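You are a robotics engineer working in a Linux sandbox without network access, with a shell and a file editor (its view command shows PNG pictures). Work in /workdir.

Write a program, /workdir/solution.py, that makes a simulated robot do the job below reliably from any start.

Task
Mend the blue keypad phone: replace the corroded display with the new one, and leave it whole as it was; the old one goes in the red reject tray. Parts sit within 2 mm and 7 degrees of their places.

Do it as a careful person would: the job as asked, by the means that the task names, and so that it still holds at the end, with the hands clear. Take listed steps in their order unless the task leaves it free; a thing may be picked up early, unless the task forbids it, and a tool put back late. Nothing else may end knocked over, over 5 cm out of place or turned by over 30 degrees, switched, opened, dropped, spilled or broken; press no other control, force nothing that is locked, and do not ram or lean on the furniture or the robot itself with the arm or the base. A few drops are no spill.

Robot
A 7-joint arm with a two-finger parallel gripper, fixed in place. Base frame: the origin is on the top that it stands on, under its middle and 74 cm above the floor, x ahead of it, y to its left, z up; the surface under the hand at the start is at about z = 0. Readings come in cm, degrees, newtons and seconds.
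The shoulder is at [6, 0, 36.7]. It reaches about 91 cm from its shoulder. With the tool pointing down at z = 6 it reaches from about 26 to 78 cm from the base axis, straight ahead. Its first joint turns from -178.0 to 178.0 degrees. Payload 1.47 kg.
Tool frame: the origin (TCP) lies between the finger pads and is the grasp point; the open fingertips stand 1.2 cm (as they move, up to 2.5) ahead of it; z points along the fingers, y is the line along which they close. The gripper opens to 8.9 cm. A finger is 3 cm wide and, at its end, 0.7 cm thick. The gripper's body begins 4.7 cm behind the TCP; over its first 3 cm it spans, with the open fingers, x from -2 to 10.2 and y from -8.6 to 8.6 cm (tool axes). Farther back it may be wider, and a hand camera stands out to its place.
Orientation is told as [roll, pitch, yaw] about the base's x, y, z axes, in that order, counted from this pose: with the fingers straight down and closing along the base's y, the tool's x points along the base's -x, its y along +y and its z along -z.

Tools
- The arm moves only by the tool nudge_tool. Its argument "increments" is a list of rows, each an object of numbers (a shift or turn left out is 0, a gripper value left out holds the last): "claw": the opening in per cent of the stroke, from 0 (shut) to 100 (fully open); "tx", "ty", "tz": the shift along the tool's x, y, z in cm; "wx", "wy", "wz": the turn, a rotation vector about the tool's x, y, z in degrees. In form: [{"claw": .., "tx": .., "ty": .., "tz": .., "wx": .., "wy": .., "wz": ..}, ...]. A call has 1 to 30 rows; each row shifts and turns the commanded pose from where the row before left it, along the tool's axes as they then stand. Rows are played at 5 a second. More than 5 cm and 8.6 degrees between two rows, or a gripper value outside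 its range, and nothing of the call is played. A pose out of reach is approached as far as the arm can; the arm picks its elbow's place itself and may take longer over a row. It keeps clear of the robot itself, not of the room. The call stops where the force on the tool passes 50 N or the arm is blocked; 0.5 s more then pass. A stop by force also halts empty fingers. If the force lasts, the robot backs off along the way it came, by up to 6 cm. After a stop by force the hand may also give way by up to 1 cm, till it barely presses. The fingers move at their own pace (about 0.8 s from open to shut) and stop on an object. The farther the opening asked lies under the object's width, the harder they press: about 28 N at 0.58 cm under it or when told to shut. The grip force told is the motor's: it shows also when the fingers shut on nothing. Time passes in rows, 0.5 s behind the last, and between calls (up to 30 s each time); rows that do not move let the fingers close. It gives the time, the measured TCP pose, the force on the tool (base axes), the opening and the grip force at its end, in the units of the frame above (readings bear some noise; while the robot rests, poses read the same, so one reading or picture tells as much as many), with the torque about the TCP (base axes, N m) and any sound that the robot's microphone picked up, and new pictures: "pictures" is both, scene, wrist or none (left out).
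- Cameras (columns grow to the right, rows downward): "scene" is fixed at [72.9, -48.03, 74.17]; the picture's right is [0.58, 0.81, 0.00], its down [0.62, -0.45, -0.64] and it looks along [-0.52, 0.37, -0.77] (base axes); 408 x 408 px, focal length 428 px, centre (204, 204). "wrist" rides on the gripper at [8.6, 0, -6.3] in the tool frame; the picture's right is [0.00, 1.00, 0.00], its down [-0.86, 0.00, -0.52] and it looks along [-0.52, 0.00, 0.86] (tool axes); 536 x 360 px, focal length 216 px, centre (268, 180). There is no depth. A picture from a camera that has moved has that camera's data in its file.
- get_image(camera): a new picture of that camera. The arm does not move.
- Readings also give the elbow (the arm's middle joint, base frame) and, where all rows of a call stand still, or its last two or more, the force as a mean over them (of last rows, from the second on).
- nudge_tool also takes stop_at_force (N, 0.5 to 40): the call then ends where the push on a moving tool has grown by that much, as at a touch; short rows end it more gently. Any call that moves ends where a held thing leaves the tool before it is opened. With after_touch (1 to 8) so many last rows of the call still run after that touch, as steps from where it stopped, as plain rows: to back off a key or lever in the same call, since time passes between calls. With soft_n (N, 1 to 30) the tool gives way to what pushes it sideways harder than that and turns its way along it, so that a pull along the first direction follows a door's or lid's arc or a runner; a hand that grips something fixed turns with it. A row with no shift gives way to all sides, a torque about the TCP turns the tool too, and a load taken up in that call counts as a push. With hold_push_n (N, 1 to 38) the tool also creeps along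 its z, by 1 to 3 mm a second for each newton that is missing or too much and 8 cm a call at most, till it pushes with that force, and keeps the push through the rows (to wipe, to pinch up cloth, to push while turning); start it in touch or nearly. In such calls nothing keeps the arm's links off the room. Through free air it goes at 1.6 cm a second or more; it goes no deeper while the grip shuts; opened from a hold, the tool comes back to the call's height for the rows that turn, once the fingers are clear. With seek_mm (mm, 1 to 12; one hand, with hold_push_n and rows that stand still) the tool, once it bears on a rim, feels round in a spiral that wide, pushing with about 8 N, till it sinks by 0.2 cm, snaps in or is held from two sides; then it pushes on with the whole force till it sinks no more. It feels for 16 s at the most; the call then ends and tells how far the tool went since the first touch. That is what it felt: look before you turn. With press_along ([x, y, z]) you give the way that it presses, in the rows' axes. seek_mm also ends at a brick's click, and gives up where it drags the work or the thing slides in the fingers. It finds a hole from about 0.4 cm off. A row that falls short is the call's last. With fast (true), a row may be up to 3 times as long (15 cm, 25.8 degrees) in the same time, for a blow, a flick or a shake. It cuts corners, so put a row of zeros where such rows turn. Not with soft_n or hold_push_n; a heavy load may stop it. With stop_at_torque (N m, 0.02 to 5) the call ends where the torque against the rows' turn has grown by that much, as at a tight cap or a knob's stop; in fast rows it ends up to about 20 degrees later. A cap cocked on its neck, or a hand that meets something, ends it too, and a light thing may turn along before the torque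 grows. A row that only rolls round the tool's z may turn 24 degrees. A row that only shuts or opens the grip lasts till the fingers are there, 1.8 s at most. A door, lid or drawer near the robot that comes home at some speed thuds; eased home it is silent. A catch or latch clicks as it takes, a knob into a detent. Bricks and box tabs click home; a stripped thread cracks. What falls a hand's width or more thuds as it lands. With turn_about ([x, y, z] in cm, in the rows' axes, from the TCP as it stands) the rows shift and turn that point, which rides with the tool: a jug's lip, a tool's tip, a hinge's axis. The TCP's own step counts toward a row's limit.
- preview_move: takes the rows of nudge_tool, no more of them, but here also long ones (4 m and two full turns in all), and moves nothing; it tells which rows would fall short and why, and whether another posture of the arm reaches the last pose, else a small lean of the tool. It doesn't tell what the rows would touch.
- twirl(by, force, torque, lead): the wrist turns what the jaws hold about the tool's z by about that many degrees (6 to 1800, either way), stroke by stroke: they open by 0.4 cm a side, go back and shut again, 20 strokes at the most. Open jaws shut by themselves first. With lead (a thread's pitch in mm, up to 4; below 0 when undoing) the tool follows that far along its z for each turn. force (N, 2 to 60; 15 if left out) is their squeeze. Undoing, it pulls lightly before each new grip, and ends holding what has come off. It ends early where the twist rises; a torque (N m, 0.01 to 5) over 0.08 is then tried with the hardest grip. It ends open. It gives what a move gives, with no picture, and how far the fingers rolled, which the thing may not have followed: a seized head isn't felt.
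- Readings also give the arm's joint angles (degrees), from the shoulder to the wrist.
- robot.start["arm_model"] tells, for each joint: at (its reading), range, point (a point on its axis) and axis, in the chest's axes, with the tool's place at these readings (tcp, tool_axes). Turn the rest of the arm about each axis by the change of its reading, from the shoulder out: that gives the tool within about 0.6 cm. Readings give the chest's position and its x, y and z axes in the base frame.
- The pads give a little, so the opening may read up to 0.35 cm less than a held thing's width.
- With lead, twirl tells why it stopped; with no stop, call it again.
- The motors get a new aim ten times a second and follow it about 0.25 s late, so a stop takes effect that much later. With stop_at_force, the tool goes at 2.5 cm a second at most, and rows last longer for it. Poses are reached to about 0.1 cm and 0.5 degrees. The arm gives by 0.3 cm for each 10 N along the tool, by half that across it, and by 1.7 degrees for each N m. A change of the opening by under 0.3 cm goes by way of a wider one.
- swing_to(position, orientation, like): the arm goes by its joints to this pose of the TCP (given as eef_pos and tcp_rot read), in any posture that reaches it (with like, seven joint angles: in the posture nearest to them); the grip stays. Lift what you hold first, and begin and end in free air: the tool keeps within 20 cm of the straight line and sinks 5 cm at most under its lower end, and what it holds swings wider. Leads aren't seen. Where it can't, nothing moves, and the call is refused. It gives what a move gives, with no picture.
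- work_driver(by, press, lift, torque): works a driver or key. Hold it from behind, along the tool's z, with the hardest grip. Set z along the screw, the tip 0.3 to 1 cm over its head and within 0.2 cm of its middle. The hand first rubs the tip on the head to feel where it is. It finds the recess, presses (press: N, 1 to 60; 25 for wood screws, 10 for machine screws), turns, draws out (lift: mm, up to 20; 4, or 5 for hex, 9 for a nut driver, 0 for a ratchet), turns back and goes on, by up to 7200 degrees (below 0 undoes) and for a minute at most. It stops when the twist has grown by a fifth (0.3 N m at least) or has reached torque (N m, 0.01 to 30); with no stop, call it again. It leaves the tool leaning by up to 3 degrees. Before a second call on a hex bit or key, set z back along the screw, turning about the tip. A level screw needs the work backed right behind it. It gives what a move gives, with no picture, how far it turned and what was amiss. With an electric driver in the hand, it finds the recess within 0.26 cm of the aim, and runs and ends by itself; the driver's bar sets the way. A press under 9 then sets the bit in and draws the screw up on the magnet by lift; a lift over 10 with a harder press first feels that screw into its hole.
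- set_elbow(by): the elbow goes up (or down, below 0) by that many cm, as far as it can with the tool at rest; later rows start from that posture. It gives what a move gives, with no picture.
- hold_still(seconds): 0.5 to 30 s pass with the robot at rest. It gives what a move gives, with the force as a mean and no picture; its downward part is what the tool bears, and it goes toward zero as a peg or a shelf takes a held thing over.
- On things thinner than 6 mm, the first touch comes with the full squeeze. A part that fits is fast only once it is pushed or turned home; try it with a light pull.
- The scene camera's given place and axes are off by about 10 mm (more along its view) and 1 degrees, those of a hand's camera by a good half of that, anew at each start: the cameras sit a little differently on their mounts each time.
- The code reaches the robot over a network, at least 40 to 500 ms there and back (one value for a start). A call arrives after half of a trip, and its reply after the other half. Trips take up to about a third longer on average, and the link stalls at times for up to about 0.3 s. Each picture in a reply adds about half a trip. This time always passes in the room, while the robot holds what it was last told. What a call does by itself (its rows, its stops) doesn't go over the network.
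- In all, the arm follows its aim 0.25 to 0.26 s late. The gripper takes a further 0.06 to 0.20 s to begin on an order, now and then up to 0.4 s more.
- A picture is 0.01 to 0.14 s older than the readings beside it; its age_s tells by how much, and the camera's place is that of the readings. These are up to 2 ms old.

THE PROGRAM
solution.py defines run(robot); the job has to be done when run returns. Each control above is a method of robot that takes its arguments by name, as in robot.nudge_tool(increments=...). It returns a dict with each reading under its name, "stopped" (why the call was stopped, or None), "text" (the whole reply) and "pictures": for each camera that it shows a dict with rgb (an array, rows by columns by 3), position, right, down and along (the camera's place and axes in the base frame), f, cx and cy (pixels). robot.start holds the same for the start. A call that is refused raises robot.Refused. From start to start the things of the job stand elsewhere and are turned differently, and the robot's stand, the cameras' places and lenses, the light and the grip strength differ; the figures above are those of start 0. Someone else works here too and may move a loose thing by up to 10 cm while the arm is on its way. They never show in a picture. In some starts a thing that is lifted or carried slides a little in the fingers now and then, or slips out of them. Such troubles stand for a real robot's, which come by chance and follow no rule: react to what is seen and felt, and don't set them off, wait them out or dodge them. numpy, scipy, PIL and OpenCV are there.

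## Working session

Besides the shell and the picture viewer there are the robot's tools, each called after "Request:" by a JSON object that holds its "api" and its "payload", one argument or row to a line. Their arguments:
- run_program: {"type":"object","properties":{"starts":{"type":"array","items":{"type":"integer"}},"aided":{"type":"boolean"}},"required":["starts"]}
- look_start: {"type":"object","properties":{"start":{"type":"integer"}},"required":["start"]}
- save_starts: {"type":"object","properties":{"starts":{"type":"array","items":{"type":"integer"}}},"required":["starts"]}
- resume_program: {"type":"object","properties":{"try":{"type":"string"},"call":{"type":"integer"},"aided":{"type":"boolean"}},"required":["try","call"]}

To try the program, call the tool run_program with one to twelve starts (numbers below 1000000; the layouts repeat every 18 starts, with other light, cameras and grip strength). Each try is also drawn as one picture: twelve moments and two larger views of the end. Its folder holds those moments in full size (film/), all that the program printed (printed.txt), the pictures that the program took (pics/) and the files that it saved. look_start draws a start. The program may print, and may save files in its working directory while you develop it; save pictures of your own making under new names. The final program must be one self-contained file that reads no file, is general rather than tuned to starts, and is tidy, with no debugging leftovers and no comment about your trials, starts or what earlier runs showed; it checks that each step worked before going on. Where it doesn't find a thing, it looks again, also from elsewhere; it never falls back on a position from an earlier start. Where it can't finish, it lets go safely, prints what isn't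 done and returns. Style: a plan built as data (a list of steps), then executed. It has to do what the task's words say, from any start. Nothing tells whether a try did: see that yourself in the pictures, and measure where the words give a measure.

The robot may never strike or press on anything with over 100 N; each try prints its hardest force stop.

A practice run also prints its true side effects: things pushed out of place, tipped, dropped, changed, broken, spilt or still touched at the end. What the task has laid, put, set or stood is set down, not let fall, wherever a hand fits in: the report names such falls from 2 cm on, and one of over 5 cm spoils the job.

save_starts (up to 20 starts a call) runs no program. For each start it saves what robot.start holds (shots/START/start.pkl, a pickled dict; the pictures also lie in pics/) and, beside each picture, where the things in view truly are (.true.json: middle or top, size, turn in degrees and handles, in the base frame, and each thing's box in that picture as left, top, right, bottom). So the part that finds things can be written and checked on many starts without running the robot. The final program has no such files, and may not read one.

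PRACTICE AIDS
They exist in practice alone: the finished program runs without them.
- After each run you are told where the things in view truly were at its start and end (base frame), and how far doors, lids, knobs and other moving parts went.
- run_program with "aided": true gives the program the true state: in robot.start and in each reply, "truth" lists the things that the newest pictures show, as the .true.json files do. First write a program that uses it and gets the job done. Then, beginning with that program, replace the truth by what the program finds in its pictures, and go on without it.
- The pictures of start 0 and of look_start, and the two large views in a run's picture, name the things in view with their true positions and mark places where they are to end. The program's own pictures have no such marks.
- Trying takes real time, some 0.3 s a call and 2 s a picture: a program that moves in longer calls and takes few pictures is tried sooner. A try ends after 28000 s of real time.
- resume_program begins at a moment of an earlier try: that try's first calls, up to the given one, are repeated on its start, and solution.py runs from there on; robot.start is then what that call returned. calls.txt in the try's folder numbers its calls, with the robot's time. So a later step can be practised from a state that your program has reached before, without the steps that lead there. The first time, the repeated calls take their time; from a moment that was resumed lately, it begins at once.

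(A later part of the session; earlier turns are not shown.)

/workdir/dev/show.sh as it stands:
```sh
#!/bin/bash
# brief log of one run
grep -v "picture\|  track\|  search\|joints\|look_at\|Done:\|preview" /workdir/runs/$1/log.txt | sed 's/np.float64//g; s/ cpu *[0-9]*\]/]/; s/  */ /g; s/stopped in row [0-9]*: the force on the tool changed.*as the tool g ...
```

```bash
cd /workdir && ls runs | tail -20 && dev/show.sh 061_start162 200 | tail -150
```

```text
060_start1
060_start10
060_start11
060_start14
060_start3
060_start6
060_start8
060_start9
061_start159
061_start160
061_start161
061_start162
061_start163
061_start164
061_start165
061_start166
061_start167
061_start168
061_start169
061_start170
[ 551 c366] feel True F 32 miss [ 0.04 -0. 0.09] None
[ 552 c367] pressed False
[ 553 c368] PRINT Trying again: the inner housing does not lie in its seat.
[ 555 c369] choose inner housing InPhone ((5.4, 0.4, 0, 0.0, False, 0, 0, False, 0.0), 6.4, 'psi 19', 'InPhone')
[ 556 c372] noted inner housing (-0.00 0.05 1.90 yaw -0.0 tilt 0.0) TRUE (-0.02 0.02 2.00 yaw -0.3 tilt 0)
[ 560 c374] feel False F 2.5 miss [-0.08 -0.01 0.1 ] None
[ 562 c375] reach_in False [-0.09 -0.01 0.02 -0.1 -0.2 0.2 ]
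[ 563 c376] opening 4.800000000000001 5.39
[ 567 c379] carried to (0.00 0.00 1.90 yaw -0.0 tilt 0.0) at (0.04 -0.05 3.69 yaw 0.3 tilt 0.4)
[ 567 c380] close_up [ 0. -0. 0.01 0.01 0.03 0.16] vs seen [ 0.02 -0.06 1.8 -0.29 -0.3 0.43] in tool [ 0.1 -0. -2.6 0.01 0.03 0.16] w 5.39
[ 571 c383] lined [-0.02 0.02 -0.04 0.31 0. -0.07]
[ 574 c384] sink True F 2.5 z 4.55
[ 574 c384] miss [0.05 0.06 0.04] [-0.05 -0. 0.04 0.31 0. -0.07]
[ 576 c385] sink True F 12 z 4.51
[ 577 c387] close_up [-0.01 0.04 0.01 0.01 0.02 -0.07] vs seen [-0.01 0.04 0.01 0.01 0.02 -0.07] in tool [ 0.09 0.04 -2.39 -0.19 0.05 0.16] w 6.39
[ 577 c387] miss [0.05 0.02 0.01] [-0.01 0.04 0.01 0.01 0.02 -0.07]
[ 580 c389] noted inner housing (0.03 0.04 1.90 yaw -0.1 tilt 0.0) TRUE (-0.02 0.02 2.00 yaw -0.3 tilt 0)
[ 586 c392] feel True F 20 miss [0.02 0.03 0.09] None
[ 589 c393] feel True F 32 miss [0.02 0.03 0.09] None
[ 590 c394] pressed False
[ 591 c395] PRINT Trying again: the inner housing does not lie in its seat.
[ 592 c396] choose inner housing InPhone ((5.4, 0.4, 0, 0.0, False, 0, 0, False, 0.0), 6.4, 'psi 19', 'InPhone')
[ 594 c399] noted inner housing (-0.04 0.01 1.90 yaw -0.0 tilt 0.0) TRUE (-0.02 0.02 2.00 yaw -0.3 tilt 0)
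[ 599 c401] feel False F 2.5 miss [-0.06 0.1 0.13] None
[ 602 c405] reach_in False [-0.05 -0.09 -0.06 0.2 0. 0.23]
[ 604 c406] opening 4.800000000000001 5.4
[ 608 c409] carried to (0.00 0.00 1.90 yaw -0.0 tilt 0.0) at (0.01 -0.01 3.72 yaw 0.3 tilt 0.3)
[ 608 c410] close_up [ 0.06 -0.01 0.18 -0.3 0.26 0.48] vs seen [ 0.06 -0.02 1.99 -0.59 0.33 0.74] in tool [ 0.12 -0.01 -2.51 -0.3 0.26 0.48] w 5.4
[ 614 c414] lined [-0.02 -0.01 0.04 0.21 0.13 0.04]
[ 617 c415] sink True F 2.5 z 4.50
[ 617 c415] miss [0.03 0.1 0.08] [-0.02 0.01 0.08 0.11 0.13 -0.06]
[ 619 c416] sink True F 12 z 4.49
[ 620 c418] close_up [-0.03 0.04 0.02 0.01 -0.02 -0.03] vs seen [-0.03 0.04 0.02 0.01 -0.02 -0.03] in tool [ 0.07 0.01 -2.34 -0.49 0.11 0.41] w 6.39
[ 620 c418] miss [0.05 0.02 0.02] [-0.03 0.04 0.02 0.01 -0.02 -0.03]
[ 622 c420] noted inner housing (0.01 0.01 1.90 yaw -0.1 tilt 0.0) TRUE (-0.02 0.02 2.00 yaw -0.3 tilt 0)
[ 630 c423] feel True F 20 miss [ 0.06 -0.09 0.15] None
[ 632 c424] feel True F 32 miss [ 0.05 -0.03 0.13] None
[ 634 c425] pressed False
[ 634 c426] PRINT Trying again: the inner housing does not lie in its seat.
[ 636 c427] choose inner housing InPhone ((5.4, 0.4, 0, 0.0, False, 0, 0, False, 0.0), 6.4, 'psi 19', 'InPhone')
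[ 638 c430] noted inner housing (0.05 0.01 1.90 yaw -0.3 tilt 0.0) TRUE (-0.02 0.02 2.00 yaw -0.3 tilt 0)
[ 642 c432] feel False F 2.5 miss [0.11 0.04 0.1 ] None
[ 643 c433] reach_in False [ 0.09 -0.04 -0. 0. -0. 0.24]
[ 645 c434] opening 4.800000000000001 5.39
[ 649 c437] carried to (0.00 0.00 1.90 yaw -0.0 tilt 0.0) at (-0.03 0.04 3.75 yaw -0.0 tilt 0.0)
[ 649 c438] close_up [-0. -0.04 0.01 0.01 0.03 0.14] vs seen [-0.05 0. 1.85 0.02 0.01 0.11] in tool [-0.09 -0.04 -2.62 0.01 0.03 0.14] w 5.39
[ 656 c443] lined [-0.03 0. 0. 0.02 0.01 0.11]
[ 659 c444] EVENT  ['heard: snap']
[ 659 c444] sink True F 2.5 z 4.47
[ 659 c444] miss [ 0.03 -0.05 -0.06] [-0.02 -0. -0.06 -0.08 0.01 0.11]
[ 660 c445] EVENT None ['heard: pop']
[ 660 c446] close_up [-0.05 0.05 0.01 0.01 0.01 -0.01] vs seen [-0.05 0.05 0.01 0.01 0.01 -0.01] in tool [-0.13 -0.01 -2.45 0.11 0.03 0.03] w 6.38
[ 660 c446] miss [0.07 0.02 0.01] [-0.05 0.05 0.01 0.01 0.01 -0.01]
[ 663 c448] noted inner housing (0.03 0.04 1.90 yaw 0.0 tilt 0.0) TRUE (-0.02 0.02 2.00 yaw -0.3 tilt 0)
[ 670 c451] feel True F 20 miss [0.01 0.08 0.12] None
[ 672 c452] feel True F 32 miss [-0.06 -0. 0.09] None
[ 674 c453] pressed False
[ 674 c454] PRINT Trying again: the inner housing does not lie in its seat.
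[ 676 c455] choose inner housing InPhone ((5.4, 0.4, 0, 0.0, False, 0, 0, False, 0.0), 6.4, 'psi 19', 'InPhone')
[ 678 c458] noted inner housing (-0.01 0.01 1.90 yaw 0.1 tilt 0.0) TRUE (-0.02 0.02 2.00 yaw -0.3 tilt 0)
[ 682 c460] feel False F 2.5 miss [-0.04 0.05 0.07] None
[ 684 c462] reach_in False [-0.01 -0.05 0.02 -0.2 -0.1 -0.11]
[ 686 c463] opening 4.800000000000001 5.38
[ 690 c466] carried to (0.00 0.00 1.90 yaw -0.0 tilt 0.0) at (-0.02 -0.00 3.77 yaw 0.3 tilt 0.2)
[ 690 c467] close_up [-0.02 -0.02 0.01 0.02 0.01 0.12] vs seen [-0.06 -0.03 1.88 -0.18 0.09 0.38] in tool [-0.01 -0.02 -2.6 0.02 0.01 0.12] w 5.38
[ 694 c470] lined [-0.01 -0.02 -0.02 0.32 -0.02 -0.12]
[ 697 c471] sink True F 2.5 z 4.52
[ 697 c471] miss [0.05 0.03 0.02] [-0.03 -0.02 0.02 0.22 -0.02 -0.12]
[ 699 c472] sink True F 12 z 4.50
[ 700 c474] close_up [-0.01 0.04 0.01 0.01 0.03 -0.26] vs seen [-0.01 0.04 0.01 0.01 0.03 -0.26] in tool [ 0.03 0.03 -2.33 0.01 0.06 -0.03] w 6.42
[ 700 c474] miss [0.07 0.02 0.01] [-0.01 0.04 0.01 0.01 0.03 -0.26]
[ 702 c476] noted inner housing (0.02 0.03 1.90 yaw -0.1 tilt 0.0) TRUE (-0.02 0.02 2.00 yaw -0.3 tilt 0)
[ 710 c479] feel True F 20 miss [ 0.06 -0. 0.13] None
[ 712 c480] feel True F 32 miss [ 0.04 -0.01 0.11] None
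[ 714 c481] pressed False
[ 714 c482] PRINT Trying again: the inner housing does not lie in its seat.
[ 716 c483] choose inner housing InPhone ((5.4, 0.4, 0, 0.0, False, 0, 0, False, 0.0), 6.4, 'psi 19', 'InPhone')
[ 718 c486] noted inner housing (0.01 0.02 1.90 yaw -0.1 tilt 0.0) TRUE (-0.02 0.02 2.00 yaw -0.3 tilt 0)
[ 722 c488] feel False F 2.5 miss [-0.08 0.02 0.14] None
[ 723 c489] reach_in False [-0.06 -0.05 0.02 0.3 0.1 0.02]
[ 724 c490] opening 4.800000000000001 5.4
[ 728 c493] carried to (0.00 0.00 1.90 yaw -0.0 tilt 0.0) at (-0.00 0.00 3.69 yaw -0.1 tilt 0.1)
[ 728 c494] close_up [ 0.02 -0.01 0.01 0.01 -0. 0.01] vs seen [-0.01 -0.01 1.79 -0.08 0.07 -0.12] in tool [ 0.07 -0.01 -2.6 0.01 -0. 0.01] w 5.4
[ 731 c496] lined [ 0.01 0.02 -0.06 -0.08 -0.03 -0.12]
[ 734 c497] sink True F 2.5 z 4.52
[ 734 c497] miss [0.05 0.02 0.01] [ 0.05 -0. 0.01 -0.08 -0.03 -0.12]
[ 736 c498] sink True F 12 z 4.49
[ 737 c500] close_up [ 0.02 -0.03 0.01 0.01 0.03 0.24] vs seen [ 0.02 -0.03 0.01 0.01 0.03 0.24] in tool [ 0.08 -0.03 -2.35 -0.19 0.06 0.37] w 6.39
[ 737 c500] miss [0.06 0.02 0.01] [ 0.02 -0.03 0.01 0.01 0.03 0.24]
[ 739 c502] noted inner housing (0.04 -0.02 1.90 yaw 0.2 tilt 0.0) TRUE (-0.02 0.02 2.00 yaw -0.3 tilt 0)
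[ 746 c505] feel True F 20 miss [ 0.08 -0.05 0.14] None
[ 749 c506] feel True F 32 miss [ 0.03 -0.07 0.11] None
[ 750 c507] pressed False
[ 751 c508] PRINT Trying again: the inner housing does not lie in its seat.
[ 753 c509] choose inner housing InPhone ((5.4, 0.4, 0, 0.0, False, 0, 0, False, 0.0), 6.4, 'psi 20', 'InPhone')
[ 754 c512] noted inner housing (-0.00 0.04 1.90 yaw 0.1 tilt 0.0) TRUE (-0.02 0.02 2.00 yaw -0.3 tilt 0)
[ 758 c514] feel False F 2.5 miss [-0.01 0.06 0.07] None
[ 762 c518] reach_in False [-0.09 -0.06 0.1 0.1 -0.2 -0.12]
[ 764 c519] opening 4.800000000000001 5.41
[ 768 c522] carried to (0.00 0.00 1.90 yaw -0.0 tilt 0.0) at (-0.08 0.09 3.68 yaw -0.3 tilt 0.2)
[ 768 c523] close_up [-0.04 -0. -0. -0.02 -0.02 0.44] vs seen [-0.14 0.08 1.77 -0.01 0.15 0.1 ] in tool [ 0.06 -0. -2.53 -0.02 -0.02 0.44] w 5.41
[ 772 c526] lined [-0.01 -0.03 -0.03 -0.12 -0.25 0.1 ]
[ 775 c527] sink True F 2.5 z 4.55
[ 775 c527] miss [0.02 0.14 0.11] [ 0.01 0. 0.11 -0.12 -0.25 0.1 ]
[ 777 c528] sink True F 12 z 4.53
[ 778 c530] close_up [-0.02 0.05 0.02 0.01 0.01 0.07] vs seen [-0.02 0.05 0.02 0.01 0.01 0.07] in tool [ 0.03 0.04 -2.44 0.11 0.23 0.41] w 6.36
[ 778 c530] miss [0.06 0.02 0.02] [-0.02 0.05 0.02 0.01 0.01 0.07]
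[ 781 c532] noted inner housing (0.02 0.03 1.90 yaw 0.1 tilt 0.0) TRUE (-0.02 0.02 2.00 yaw -0.3 tilt 0)
[ 787 c535] feel True F 20 miss [0.05 0.06 0.16] None
[ 790 c536] feel True F 32 miss [0.01 0.05 0.13] None
[ 791 c537] pressed False
[ 792 c538] PRINT Trying again: the inner housing does not lie in its seat.
[ 794 c539] choose inner housing InPhone ((5.4, 0.4, 0, 0.0, False, 0, 0, False, 0.0), 6.4, 'psi 19', 'InPhone')
[ 796 c542] noted inner housing (0.03 0.07 1.90 yaw -0.3 tilt 0.0) TRUE (-0.02 0.02 2.00 yaw -0.3 tilt 0)
[ 800 c544] feel False F 2.5 miss [-0.03 -0.03 0.2 ] None
[ 803 c548] reach_in False [-0.01 -0.04 -0.05 0.3 -0.1 -0.18]
[ 805 c549] opening 4.800000000000001 5.4
[ 809 c552] carried to (0.00 0.00 1.90 yaw -0.0 tilt 0.0) at (0.01 -0.05 3.68 yaw -0.1 tilt 0.4)
[ 809 c553] close_up [-0.05 0.01 0.01 0.01 -0.01 0.31] vs seen [-0.06 -0.05 1.79 -0.39 -0.23 0.17] in tool [-0.03 0.01 -2.67 0.01 -0.01 0.31] w 5.4
[ 814 c556] lined [ 0. -0.03 0.01 0.21 -0.03 0.17]
[ 816 c557] sink True F 2.5 z 4.62
[ 816 c557] miss [0.04 0.07 0.05] [0.01 0.02 0.05 0.31 0.07 0.17]
[ 818 c558] sink True F 12 z 4.58
[ 820 c560] close_up [-0.01 0. 0.02 0.01 -0. 0.21] vs seen [-0.01 0. 0.02 0.01 -0. 0.21] in tool [-0.06 0.02 -2.45 -0.29 -0.07 0.35] w 6.41
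[ 820 c560] miss [0.03 0.02 0.02] [-0.01 0. 0.02 0.01 -0. 0.21]
[ 822 c562] noted inner housing (0.01 -0.00 1.90 yaw 0.1 tilt 0.0) TRUE (-0.02 0.02 2.00 yaw -0.3 tilt 0)
[ 829 c565] feel True F 20 miss [0.03 0.05 0.1 ] None
[ 832 c566] feel True F 32 miss [0.03 0.03 0.12] None
[ 833 c567] pressed False
[ 834 c568] PRINT Trying again: the inner housing does not lie in its seat.
[ 836 c569] choose inner housing InPhone ((5.4, 0.4, 0, 0.0, False, 0, 0, False, 0.0), 6.4, 'psi 19', 'InPhone')
[ 838 c572] noted inner housing (-0.01 0.04 1.90 yaw 0.4 tilt 0.0) TRUE (-0.02 0.02 2.00 yaw -0.3 tilt 0)
[ 842 c574] feel False F 2.5 miss [0.03 0.05 0.16] None
[ 842 c575] reach_in False [ 0.01 -0.07 0.01 -0.3 0.1 -0.29]
[ 844 c576] opening 4.800000000000001 5.39
[ 848 c579] carried to (0.00 0.00 1.90 yaw -0.0 tilt 0.0) at (0.09 -0.03 3.71 yaw -0.1 tilt 0.2)
[ 848 c580] close_up [-0.12 0.01 0.01 0.01 -0.02 0.19] vs seen [-0.05 -0.02 1.82 0.02 -0.25 0.06] in tool [-0.13 0.01 -2.61 0.01 -0.02 0.19] w 5.39
[ 852 c583] lined [-0.01 -0. -0.03 0.02 -0.25 0.06]
[ 855 c584] sink True F 2.5 z 4.53
[ 855 c584] miss [0.08 0.03 0.02] [-0.07 0.02 0.02 0.02 -0.15 0.06]
[ 857 c585] sink True F 12 z 4.52
[ 858 c587] close_up [-0.03 0.01 0.02 0.01 -0.01 0.19] vs seen [-0.03 0.01 0.02 0.01 -0.01 0.19] in tool [-0.1 0.05 -2.38 -0.09 -0.28 0.32] w 6.4
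[ 858 c587] miss [0.04 0.02 0.02] [-0.03 0.01 0.02 0.01 -0.01 0.19]
[ 861 c589] noted inner housing (0.03 0.02 1.90 yaw 0.1 tilt 0.0) TRUE (-0.02 0.02 2.00 yaw -0.3 tilt 0)
[ 868 c592] feel True F 20 miss [ 0.08 -0.04 0.12] None
[ 871 c593] feel True F 32 miss [ 0.08 -0.07 0.09] None
[ 872 c594] pressed False
[ 872 c595] PRINT Stopped: the inner housing does not lie in its seat.
[ 872 c595] PRINT Not done: snap the inner housing back; snap the battery cover back; move the hand clear.
[ 872 c595] END
```

```bash
cd /workdir && wc -l src/* && cat src/p5*
```

```text
  185 src/p1.py
  291 src/p2.py
  298 src/p3.py
  360 src/p4.py
  561 src/p5.py
 1695 total


# ---------------------------------------------------------------- the job

PLAIN, SEEN, MADE_OUT, GLIMPSED = 0.68, 0.62, 0.5, 0.4
# How far a thing may be from where it is believed to be: three shifts and three turns.
FLAT = (0.5, 0.5, 0.01, 0.1, 0.1, 3)
LEVEL = (0.8, 0.8, 0.05, 0.3, 0.3, 6)
BETWEEN = (0.2, 0.1, 0.01, 0.1, 0.1, 1)
SLID = (0.6, 0.1, 0.4, 1.5, 8, 1.5)
NEARBY = (0.3, 0.3, 0.15, 1.5, 1.5, 2.5)
ANYHOW = (0.6, 0.6, 0.6, 8, 8, 6)
# Spots about the aim at which a part is offered to its seat, one after the other.
AROUND = [(0, 0), (0, 0), (0.07, 0), (-0.07, 0), (0, 0.06), (0, -0.06), (0, 0),
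          (0.13, 0), (-0.13, 0), (0.06, 0.06), (-0.06, -0.06), (0.06, -0.06), (-0.06, 0.06)]


class Mender:
    """Finds, takes and puts the parts, and checks each time that it has worked."""

    def __init__(self, robot):
        self.arm, self.bench = Arm(robot), Bench()
        self.first_pose = self.arm.pose
        self.first_view = self.overview = self.arm.mask(View(robot.start["pictures"]["wrist"], self.arm.wrist))
        self.scene_view = View(robot.start["pictures"]["scene"], self.arm.scene)
        self.load = None

    # ---- getting about

    def way_to(self, goal, width, onward=()):
        """A free route to a pose that the arm can follow, together with the legs onward from it, or None."""
        ways = self.bench.ways(self.arm.pose, goal, width, self.load)
        return next((way for way in itertools.islice(ways, 4) if self.arm.can_drive([*way, *onward])), None)

    def drive(self, way):
        self.arm.drive(way, 2.5 if self.load else 4.4)
        self.check_load()

    def travel(self, goal):
        """Go to a pose by a free route; tells whether there was one."""
        way = self.way_to(goal, self.arm.width)
        if way is not None:
            self.drive(way)
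        return way is not None

    def regroup(self, bearing):
        """Take the empty hand up into free air, at this bearing if it can get there, and straighten the arm."""
        self.arm.lift_elbow()
        now = polar(self.arm.pose)
        for station in ([bearing, 31, 32, 0, 0, 0], [now[0], 31, 32, 0, 0, now[5]], now + [0, 3, 16, 0, 0, 0]):
            if self.travel(from_polar(np.array(station))):
                return self.arm.straighten(self.arm.pose)

    def unwind(self):
        if self.arm.is_wound() and not self.load:
            self.regroup(polar(self.arm.pose)[0])

    def check_load(self):
        if self.load and self.arm.width < self.load.grasp.grip.width - 0.4:
            raise Slip("the part is no longer between the fingers")

    # ---- looking

    def look(self):
        view = self.arm.look(0.35)
        if self.bench.leaflet.frame is not None:
            view.hide(self.bench.leaflet.corners(), 2)
        if self.load:
            view.hide(place(self.arm.pose @ self.load.held, self.load.part.shape.edges), 6)
        return view

    def look_at(self, point, height, apart_from=None):
        """A view of a point from the nearest pose that shows it and its surroundings, or None."""
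        height, marks = 7 if self.load else height, np.arange(-12, 12.1, 2)
        spots = np.array(list(itertools.product(point[0] + marks, point[1] + marks, [height],
                                                [0], [0], range(0, 360, 30))))
        tools = twist(spots) @ DOWN
        eyes = tools @ inverse(self.first_pose) @ self.first_view.frame
        around = point + np.array([(x, y, 0) for x in (-4, 0, 4) for y in (-4, 0, 4)])
        pixels = self.first_view.project(around, eye=eyes)
        hidden = 1 - self.first_view.shows(pixels.reshape(-1, 2)).reshape(len(tools), -1).mean(axis=1)
        cost = (np.linalg.norm(eyes[:, :3, 3] - point, axis=1) + 20 * hidden + np.abs(polar(tools)[:, 5]) / 30
                + np.linalg.norm(pixels[:, 4] - self.first_view.centre, axis=1) / 40
                + 2 * np.maximum(0, 24 - polar(tools)[:, 1]))
        usable = self.bench.passable(tools, STROKE, self.load) & (hidden < 0.5)
        if apart_from is not None:
            usable &= np.linalg.norm(eyes[:, :3, 3] - apart_from.frame[:3, 3], axis=1) > 8
        rays = twist(np.c_[np.linspace(point, eyes[usable, :3, 3], 12)[3:].reshape(-1, 3),
                           np.zeros((9 * usable.sum(), 3))])
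        usable[usable] = ~collides(rays, [((-1, 1),) * 3], self.bench.obstacles()).reshape(9, -1)[1:].any(axis=0)
        self.unwind()
        for tool in tools[usable][np.argsort(cost[usable])][:40:5]:
            if self.travel(tool):
                if not self.load:
                    self.arm.set_opening(STROKE)
                view = self.look()
                self.bench.chart(view)
                return view
        return None

    def confirm(self, thing, view):
        """Whether a view shows a thing about where it is believed to be; corrects its pose if so."""
        spread = FLAT if thing.seated else NEARBY if thing.seat else LEVEL
        frame, score = track(thing.shape, thing.frame, [view], spread)
        thing.sure = score > SEEN
        if thing.sure:
            self.note(thing, frame, [view])
        return thing.sure

    def note(self, thing, frame, views):
        """Take a measured pose as the thing's own, made exact in height where it lies flat."""
        bench, flat = self.bench, thing.resting(frame)
        if flat is not None:
            frame = levelled(polish(thing.shape, flat, views, flat, np.array(FLAT)), flat[2, 3])
        if thing.frame is not None and distance(thing.frame, frame) > 0.8:
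            thing.failed_tools.clear()
        thing.frame, thing.sure = frame, True
        if thing is bench.new_display and frame[2, 3] == STAND_TOP:
            bench.stand.frame = levelled(frame)

    def close_up(self, part, expected):
        """Pose of a part between the fingers.  Its expected height and tilt stand unless it has plainly slid."""
        view = self.arm.picture("wrist", 1.0)
        frame, score = track(part.shape, expected, [view], BETWEEN)
        if not part.seated:
            slid, slid_score = track(part.shape, frame, [view], SLID)
            if slid_score > score + 0.025 and np.abs(offset(expected, slid)[2:5] / [0.17, 2, 2.5]).max() > 1:
                frame, score = slid, slid_score
        if score < MADE_OUT:
            raise Trouble(f"the {part.name} cannot be made out between the fingers")
        return frame

    def candidates(self, thing, view, heights, spread, count):
        """Poses of a thing that a view suggests, best first.  Neither the tray nor a look-alike is taken for it."""
        tray = self.bench.tray
        if view is None:
            return []
        if thing is not tray and thing.shape.clue == tray.shape.clue:
            view.hide(tray.corners(), 2)
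        found = search(thing.shape, view, heights, spread, count)
        found += [] if thing.frame is None else [track(thing.shape, thing.frame, [view], spread)]
        if thing.shape in LOOK_ALIKE:
            found = [fit for fit in found if fit[1] > quality(LOOK_ALIKE[thing.shape], fit[0], [view])]
        return sorted(found, key=lambda fit: -fit[1])

    def likely_spots(self, thing, heights):
        """Points to look at for a thing, and from how high: its last place, hints from afar, then all around."""
        if thing.frame is not None:
            yield thing.frame[:3, 3], 10
        afar = self.arm.picture("scene")
        if self.bench.leaflet.frame is not None:
            afar.hide(self.bench.leaflet.corners(), 2)
        for view in (afar, self.overview):
            for frame, score in search(thing.shape, view, heights, LEVEL, 2)[:1]:
                if score > GLIMPSED:
                    yield frame[:3, 3], 10
        for spot in ((0, 0), (17, 3), (-20, 0), (0, -12), (-20, -12), (17, -12), (20, 14), (-35, 0), (30, 0)):
            yield place(self.bench.phone.frame, np.array([[*spot, 0]]))[0], 18

    def pin_down(self, thing, found, views, spread):
        """Whether close views bear out one of the found poses.  Notes it if so; a flat one wins a near tie."""
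        frame, score = best_fit(track(thing.shape, frame, views, spread) for frame, _ in found)
        if score <= SEEN:
            return False
        for share in (1, 1, 0.5):
            frame, score = track(thing.shape, frame, views, np.multiply(spread, share))
        flat, flat_score = best_fit(track(thing.shape, levelled(frame, level), views, LEVEL) for level in thing.levels)
        self.note(thing, flat if flat_score > score - 0.05 else frame, views)
        return True

    def find(self, thing):
        """Search for a thing until two close views agree on its pose."""
        heights, spread = ((0, 0.6, 1.3, 2.0, 2.7, 3.5), ANYHOW) if thing.seat else ((0,), LEVEL)
        for point, height in self.likely_spots(thing, heights):
            for _ in range(3):
                first = self.look_at(point, height)
                found = self.candidates(thing, first, heights, spread, 3)
                if not found or found[0][1] < GLIMPSED:
                    break
                moved = np.linalg.norm(found[0][0][:2, 3] - point[:2])
                point, was_close, height = found[0][0][:3, 3], height == 10 and moved < 4, 10
                if was_close:
                    second = self.look_at(point, height, first)
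                    found += self.candidates(thing, second, heights, spread, 2)
                    if self.pin_down(thing, found, [first, second] if second else [first], spread):
                        return
                    break
        raise Lost(f"the {thing.name} was not found")

    # ---- the first look round

    def rise_over(self, point):
        """Go above a point, higher than anything on the bench, with the arm straight and the camera outward."""
        arm, start, goal = self.arm, polar(self.arm.pose), polar(pose(*point) @ DOWN)
        over = np.r_[goal[0], max(goal[1], 31), 32, 0, 0, 0]
        self.drive(legs([start, np.r_[start[0], max(start[1], 31), max(start[2], 32), start[3:]]]))
        if not (arm.is_wound() and arm.straighten(from_polar(over))):
            up = polar(arm.pose)
            self.drive(legs([up, np.r_[over[:2], up[2:]], over]))

    def scan_from(self, point):
        """Look around from high above a point for the phone and the leaflet."""
        bench, arm = self.bench, self.arm
        self.rise_over(point)
        overhead = arm.pose
        for turn in (0, 70, -70):
            arm.move(overhead @ pose(yaw=turn), 4)
            view = arm.look()
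            for thing in (bench.phone, bench.leaflet):
                found = search(thing.shape, view, [0], LEVEL, 4) if thing.frame is None else []
                if found and found[0][1] > PLAIN:
                    thing.frame = levelled(found[0][0])
                    if thing is bench.phone:
                        self.overview = view
                        view.learn_table(thing.frame)
                        self.scene_view.learn_table(thing.frame)
            if bench.phone.frame is not None and bench.leaflet.frame is not None:
                return

    def find_phone(self):
        """Look for the phone where the first pictures hint at it, then in the middle of the scene."""
        hints = [hint for view in (self.first_view, self.scene_view) for hint in search(PHONE, view, [0], LEVEL, 2)]
        points = [frame[:3, 3] for frame, score in sorted(hints, key=lambda hint: -hint[1])[:1] if score > SEEN]
        for point in points + [self.scene_view.lift(self.scene_view.centre[None], 0)[0]]:
            self.scan_from(point)
            if self.bench.phone.frame is not None:
                return
        raise Lost("the phone was not found")

    def survey(self):
        """Measure the phone closely, the camera's own error with it, and chart the free table around it."""
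        bench, views = self.bench, [self.overview]
        self.unwind()
        bearing, radius = polar(bench.phone.frame @ DOWN)[:2]
        for aside, out, height, turn in ((0, 5, 19, 0), (-2, 2, 11, 90), (0, 2, 9, 0), (2, 2, 11, -90)):
            station = np.array([bearing + np.degrees(aside / radius), max(radius, 22) + out, height, 0, 0, turn])
            if self.travel(from_polar(station)):
                views.append(self.arm.look())
        phone = calibrate(views, bench.phone.frame)
        if len(views) < 3 or quality(PHONE, phone, views) < SEEN:
            raise Trouble("the phone could not be measured")
        bench.phone.frame = max((phone, phone @ pose(yaw=180)),
                                key=lambda frame: quality(COVER, frame @ bench.cover.seat.frame, views[1:]))
        for part in (bench.cover, bench.housing, bench.board, bench.old_display):
            part.frame = bench.phone.frame @ part.seat.frame
            part.sure = part.seated = True
        if bench.leaflet.frame is not None:
            bench.leaflet.frame = levelled(track(LEAFLET, bench.leaflet.frame, views, LEVEL)[0])
        for view in views:
            bench.chart(view)
            if bench.leaflet.frame is not None:
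                view.hide(bench.leaflet.corners(), 2)

    def locate(self, name):
        self.find(getattr(self.bench, name))

    # ---- taking

    def options(self, part, target):
        """Grasps that might do, best first, each with the place to bring the part to: the target or a halfway stop."""
        options, halfway, flat = [], self.resting_place(part), part.lies_flat()
        for cost, grasp in self.bench.free_grasps(part, part.frame):
            tool = self.bench.phone.frame @ part.seat.frame @ grasp.frame
            if part.seated:
                cost += 10 * (abs(polar(tool)[5]) > 110) + 20 * (not fits_phone(grasp.grip))
            if not target.exact or (flat and fits_phone(grasp.grip) and tool[:3, 0] @ part.seat.tool[:3, 0] > 0):
                options.append((cost, grasp, target))
            if not isinstance(target, type(halfway)):
                options.append((cost + 7, grasp, halfway))
        return [option[1:] for option in sorted(options, key=lambda option: option[0])]

    def choose(self, part, target):
        """The best grasp and stop with which the part can be taken and brought on, and the way to it; or None."""
        bench, arm, goals, tries = self.bench, self.arm, {}, 0
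        for grasp, stop in self.options(part, target):
            tool, load = part.frame @ grasp.frame, Load(part, grasp, grasp.held)
            clear = bench.over(tool, load, tool[:3, 2])
            if clear is None or not bench.passable((tool @ BACK)[None], grasp.opening, None)[0]:
                continue
            if stop not in goals:
                goals[stop] = stop.goals()
            places = list(itertools.islice(stop.approaches(goals[stop], load), 4))
            if not places:
                continue
            if abs(arm.width - grasp.opening) > 0.3:
                arm.set_opening(grasp.opening)
            there_and_back = [tool[None], clear[None]]
            way = self.way_to(tool @ BACK, grasp.opening, there_and_back)
            for goal, over in places if way is not None else ():
                carry = next(bench.ways(clear, over, grasp.grip.width, load), None)
                if carry is not None and arm.can_drive([*way, clear[None], *carry, (goal @ inverse(grasp.held))[None]]):
                    return grasp, way, stop
            tries += 1
            if tries == 30:
                break
        return None

    def take(self, part, grasp, way):
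        """Go to the part, look at it once more, grip it and lift it."""
        arm, grip, expected = self.arm, grasp.grip, part.frame
        part.failed_tools.append(expected @ grasp.frame)
        arm.set_opening(grasp.opening)
        self.drive(way)
        if not self.confirm(part, self.look()) or distance(part.frame, expected) > 0.8:
            raise Trouble(f"the {part.name} is not where it was")
        tool, part.sure = part.frame @ grasp.frame, False
        arm.move(tool @ pose(z=-2.0))
        touched = arm.reach_in(tool) if part.lies_flat() and not grip.feel else arm.feel(tool, tool[:3, 2], 0.4)
        miss = offset(tool, arm.pose)
        if miss[2] < (-0.3 if touched else min(-0.3, 1.3 * grip.tip)):
            raise Trouble(f"the fingers did not get down beside the {part.name}")
        if part.seat.seen is None:
            part.seat.seen, part.seat.tool = self.close_up(part, part.frame), tool
        part.seated = False
        arm.set_opening(grip.width - 0.6)
        if abs(arm.width - grip.width) > 0.35:
            arm.set_opening(grasp.opening)
            raise Trouble(f"the fingers did not close on the {part.name}")
        self.load = Load(part, grasp, pose(x=-miss[0], z=-miss[2]) @ grasp.held)
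        part.failed_tools.clear()
        clear = self.bench.over(arm.pose, self.load, tool[:3, 2])
        arm.move(arm.pose @ pose(z=-1.0), 0.12)
        self.check_load()
        if clear is not None:
            arm.move(clear, 0.5)

    # ---- putting

    def carry(self, target):
        """Bring the load over the best free goal of the target; gives that goal."""
        self.load.part.frame = self.arm.pose @ self.load.held
        for goal, over in itertools.islice(target.approaches(target.goals(), self.load), 6):
            if self.travel(over):
                return goal
        raise Trouble(f"there is no way to carry the {self.load.part.name} to its place")

    def put(self, target):
        """Set the load down at the target, where things may have been moved meanwhile, and let go of it."""
        bench, part = self.bench, self.load.part
        for _ in range(3):
            goal = self.carry(target)
            if target.base is bench.tray:
                before = bench.tray.frame
                if not self.confirm(bench.tray, self.look()):
                    self.find(bench.tray)
                if distance(before, bench.tray.frame) > 0.5:
                    continue
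            tool = goal @ inverse(self.load.held)
            touched = self.arm.feel(tool, SINK, 0.6)
            self.check_load()
            if touched and self.arm.pose[2, 3] < tool[2, 3] + 0.7:
                self.release()
                self.arm.move(self.arm.pose @ BACK, 0.7)
                self.confirm(part, self.look())
                return
            self.arm.move(raised(tool, CRUISE + 0.2))
            for thing in [target.base] if target.base else [bench.tray, bench.new_display]:
                if thing is not part:
                    self.find(thing)
        raise Trouble(f"the {part.name} could not be set down")

    def release(self, push=0.0):
        part, grasp, held = self.load
        part.frame, self.load = self.arm.pose @ held, None
        self.arm.set_opening(grasp.opening, push)

    def fit(self, target):
        """Put the load into its seat in the phone, and check that it lies there as it did, and has latched."""
        arm, part = self.arm, self.load.part
        wanted = arm.latches + part.seat.latches
        self.carry(target)
        self.insert(target)
        if part.seat.latches and arm.latches < wanted:
            arm.sink(0.7, 12)
        self.release(0.15 * part.seat.latches)
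        part.frame = self.close_up(part, part.seat.seen)
        aside, above, _ = target.miss(part.frame)
        arm.move(arm.pose @ BACK, 0.7)
        self.confirm(part, self.look())
        if not part.seat.latches:
            part.seated = aside < 0.13 and above < 0.11
        elif aside < 0.25 and above < 0.6:
            part.seated = arm.latches >= wanted or self.press_home(part, wanted)
        if not part.seated:
            raise Trouble(f"the {part.name} does not lie in its seat")

    def insert(self, target):
        """Lower the load into its seat, at the aim and then at spots around it, until it goes all the way."""
        arm, (part, grasp, _) = self.arm, self.load
        clear, play = (1.0, 0.35) if part.seat.latches else (0.5, 0.07)
        for aside in AROUND:
            held = inverse(arm.pose) @ self.close_up(part, arm.pose @ self.load.held)
            self.load, goal = Load(part, grasp, held), part.seat.seen @ pose(*aside)
            tools = raised(target.goals() @ inverse(held) @ pose(y=held[1, 3]), 0.15)
            if not self.bench.has_room(tools, part, grasp.grip.width, grasp.opening)[0]:
                raise Trouble(f"the {part.name} has slid too far in the fingers")
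            arm.line_up(raised(goal, clear), held)
            arm.sink(clear + 0.4)
            self.check_load()
            above_rib = arm.pose[2, 3] - fingertip(grasp.grip.width) - goal[2, 3] - part.seat.rib
            if min(target.miss(arm.pose @ held)[2], above_rib) < play:
                return
            arm.move(raised(arm.pose, clear + 0.2), 0.15)
        raise Trouble(f"the {part.name} does not go into its seat")

    def press_home(self, part, wanted):
        """Press a part down with the shut fingertips; tells whether the wanted count of latches is then reached."""
        arm, top = self.arm, part.shape.solids[:, 2, 1].max()
        tool = min((part.seat.seen @ pose(z=top + fingertip(0), yaw=side) @ DOWN for side in (0, 180)),
                   key=lambda tool: abs(polar(tool)[5]))
        if self.travel(raised(tool, 2.0)):
            arm.set_opening(0)
            for force in (20, 32):
                if arm.latches < wanted:
                    arm.feel(tool, SINK, 1.6, force)
            arm.move(raised(tool, 2.0))
        return arm.latches >= wanted

    # ---- mishaps

    def resting_place(self, part):
        return (OnBattery if part is self.bench.board else OnTable)(self.bench, part)

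    def lay_down(self):
        """Lower the load where it is until it rests on something, and let go."""
        self.arm.feel(raised(self.arm.pose, -(self.arm.pose @ self.load.held)[2, 3]), SINK, 0.3)
        self.release()

    def shove(self, part):
        """Slide a part that cannot be gripped where it lies away from what it leans on or lies next to."""
        arm = self.arm
        for stroke in itertools.islice(self.bench.shoves(part), 12):
            way = self.way_to(raised(stroke[0], 5), arm.width, [stroke[:1], stroke[1:]])
            if way is not None:
                self.drive(way)
                arm.set_opening(0)
                if arm.feel(stroke[0], SINK, 0):
                    arm.move(raised(arm.pose, 0.2))
                arm.play(arm.rows(line(arm.pose, stroke[-1] @ inverse(stroke[0]) @ arm.pose, 0.3)), stop_at_force=6)
                return arm.move(raised(arm.pose, 5), 0.7)

    def make_room(self, part):
        """Help a part that cannot be gripped: take the housing away from beside the board, or slide the part."""
        housing = self.bench.housing
        part.failed_tools.clear()
        crowded = part is self.bench.board and collides(part.frame, BOARD.solids, boxes(*housing.solids()), 1.5)[0]
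        if not (crowded and part.frame[2, 3] < 1.5 and self.shift(housing, Aside(self.bench, housing))):
            self.shove(part)

    def back_off(self):
        """Draw the empty hand back along its axis until it is clear of everything."""
        tools = self.arm.pose @ twist(np.outer(np.arange(0, 4.1, 0.5), [0, 0, -1, 0, 0, 0]))
        self.arm.move(tools[np.argmax([*self.bench.passable(tools[:-1], self.arm.width, None), True])], 0.7)

    def recover(self, trouble):
        """After a mishap, end with empty fingers above the bench."""
        if self.load:
            part = self.load.part
            try:
                if not isinstance(trouble, Slip):
                    return self.put(self.resting_place(part))
            except Slip:
                pass
            except Trouble:
                with contextlib.suppress(Trouble):
                    if self.load:
                        self.lay_down()
            if self.load:
                self.release()
            part.frame, part.sure = levelled(part.frame), False
        for _ in range(2):
            with contextlib.suppress(Trouble):
                return self.back_off()

    # ---- the steps

    def ascertain(self, part):
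        if not (part.sure or part.seated):
            self.find(part)

    def shift(self, part, target):
        """Bring a part to the target, or halfway where one grasp will not do for both ends; tells whether it could."""
        self.ascertain(part)
        self.unwind()
        choice = self.choose(part, target)
        if choice is None:
            self.regroup(polar(part.frame @ DOWN)[0])
            choice = self.choose(part, target)
        if choice is None:
            return False
        grasp, way, stop = choice
        if stop is not target:
            part.dead_ends.append(part.frame)
        self.take(part, grasp, way)
        (self.fit if stop.exact else self.put)(stop)
        return True

    def transfer(self, name, destination):
        """Move a part until it is seen to be at its destination."""
        part = getattr(self.bench, name)
        target = destination(self.bench, part)
        for _ in range(4):
            self.ascertain(part)
            if target.reached():
                return
            stubborn = part.may_slide() and len(part.failed_tools) > 2
            if stubborn or not self.shift(part, target):
                part.sure = False
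                if part.may_slide():
                    self.make_room(part)
                raise Trouble(f"there is no way to take hold of the {part.name}")
        raise Trouble(f"the {part.name} has not come to its place")

    def stand_clear(self):
        """Lift the open hand well above the work."""
        station = polar(self.arm.pose)
        self.arm.set_opening(STROKE)
        self.travel(from_polar(np.r_[station[0], max(station[1], 28), max(station[2], 18), 0, 0, 0]))

    def perform(self, step):
        """Do a step, and try it again whatever slips or shifts on the way."""
        vain_searches = 0
        for tries_left in reversed(range(step.tries)):
            try:
                return step.action(self, *step.arguments)
            except (Trouble, self.arm.robot.Refused) as trouble:
                self.recover(trouble)
                vain_searches += isinstance(trouble, Lost)
                if not tries_left or vain_searches == 3:
                    raise
                print(f"Trying again: {trouble}.")


Step = namedtuple("Step", "title tries action arguments", defaults=((),))
PLAN = [
    Step("find the phone", 2, Mender.find_phone),
    Step("measure the phone and the room around it", 2, Mender.survey),
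    Step("find the new display", 3, Mender.locate, ("new_display",)),
    Step("find the reject tray", 3, Mender.locate, ("tray",)),
    Step("take off the battery cover", 12, Mender.transfer, ("cover", OnTable)),
    Step("take out the inner housing with the battery", 12, Mender.transfer, ("housing", OnTable)),
    Step("lift out the circuit board", 12, Mender.transfer, ("board", OnBattery)),
    Step("put the corroded display in the reject tray", 12, Mender.transfer, ("old_display", InTray)),
    Step("seat the new display", 16, Mender.transfer, ("new_display", InPhone)),
    Step("put the circuit board back on its pins", 12, Mender.transfer, ("board", InPhone)),
    Step("snap the inner housing back", 12, Mender.transfer, ("housing", InPhone)),
    Step("snap the battery cover back", 12, Mender.transfer, ("cover", InPhone)),
    Step("move the hand clear", 2, Mender.stand_clear),
]


def run(robot):
    mender = Mender(robot)
    for index, step in enumerate(PLAN):
        try:
            mender.perform(step)
        except (Trouble, robot.Refused) as trouble:
            print(f"Stopped: {trouble}.")
            print("Not done:", "; ".join(later.title for later in PLAN[index:]) + ".")
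            return
        print(f"Done: {step.title}.")
```

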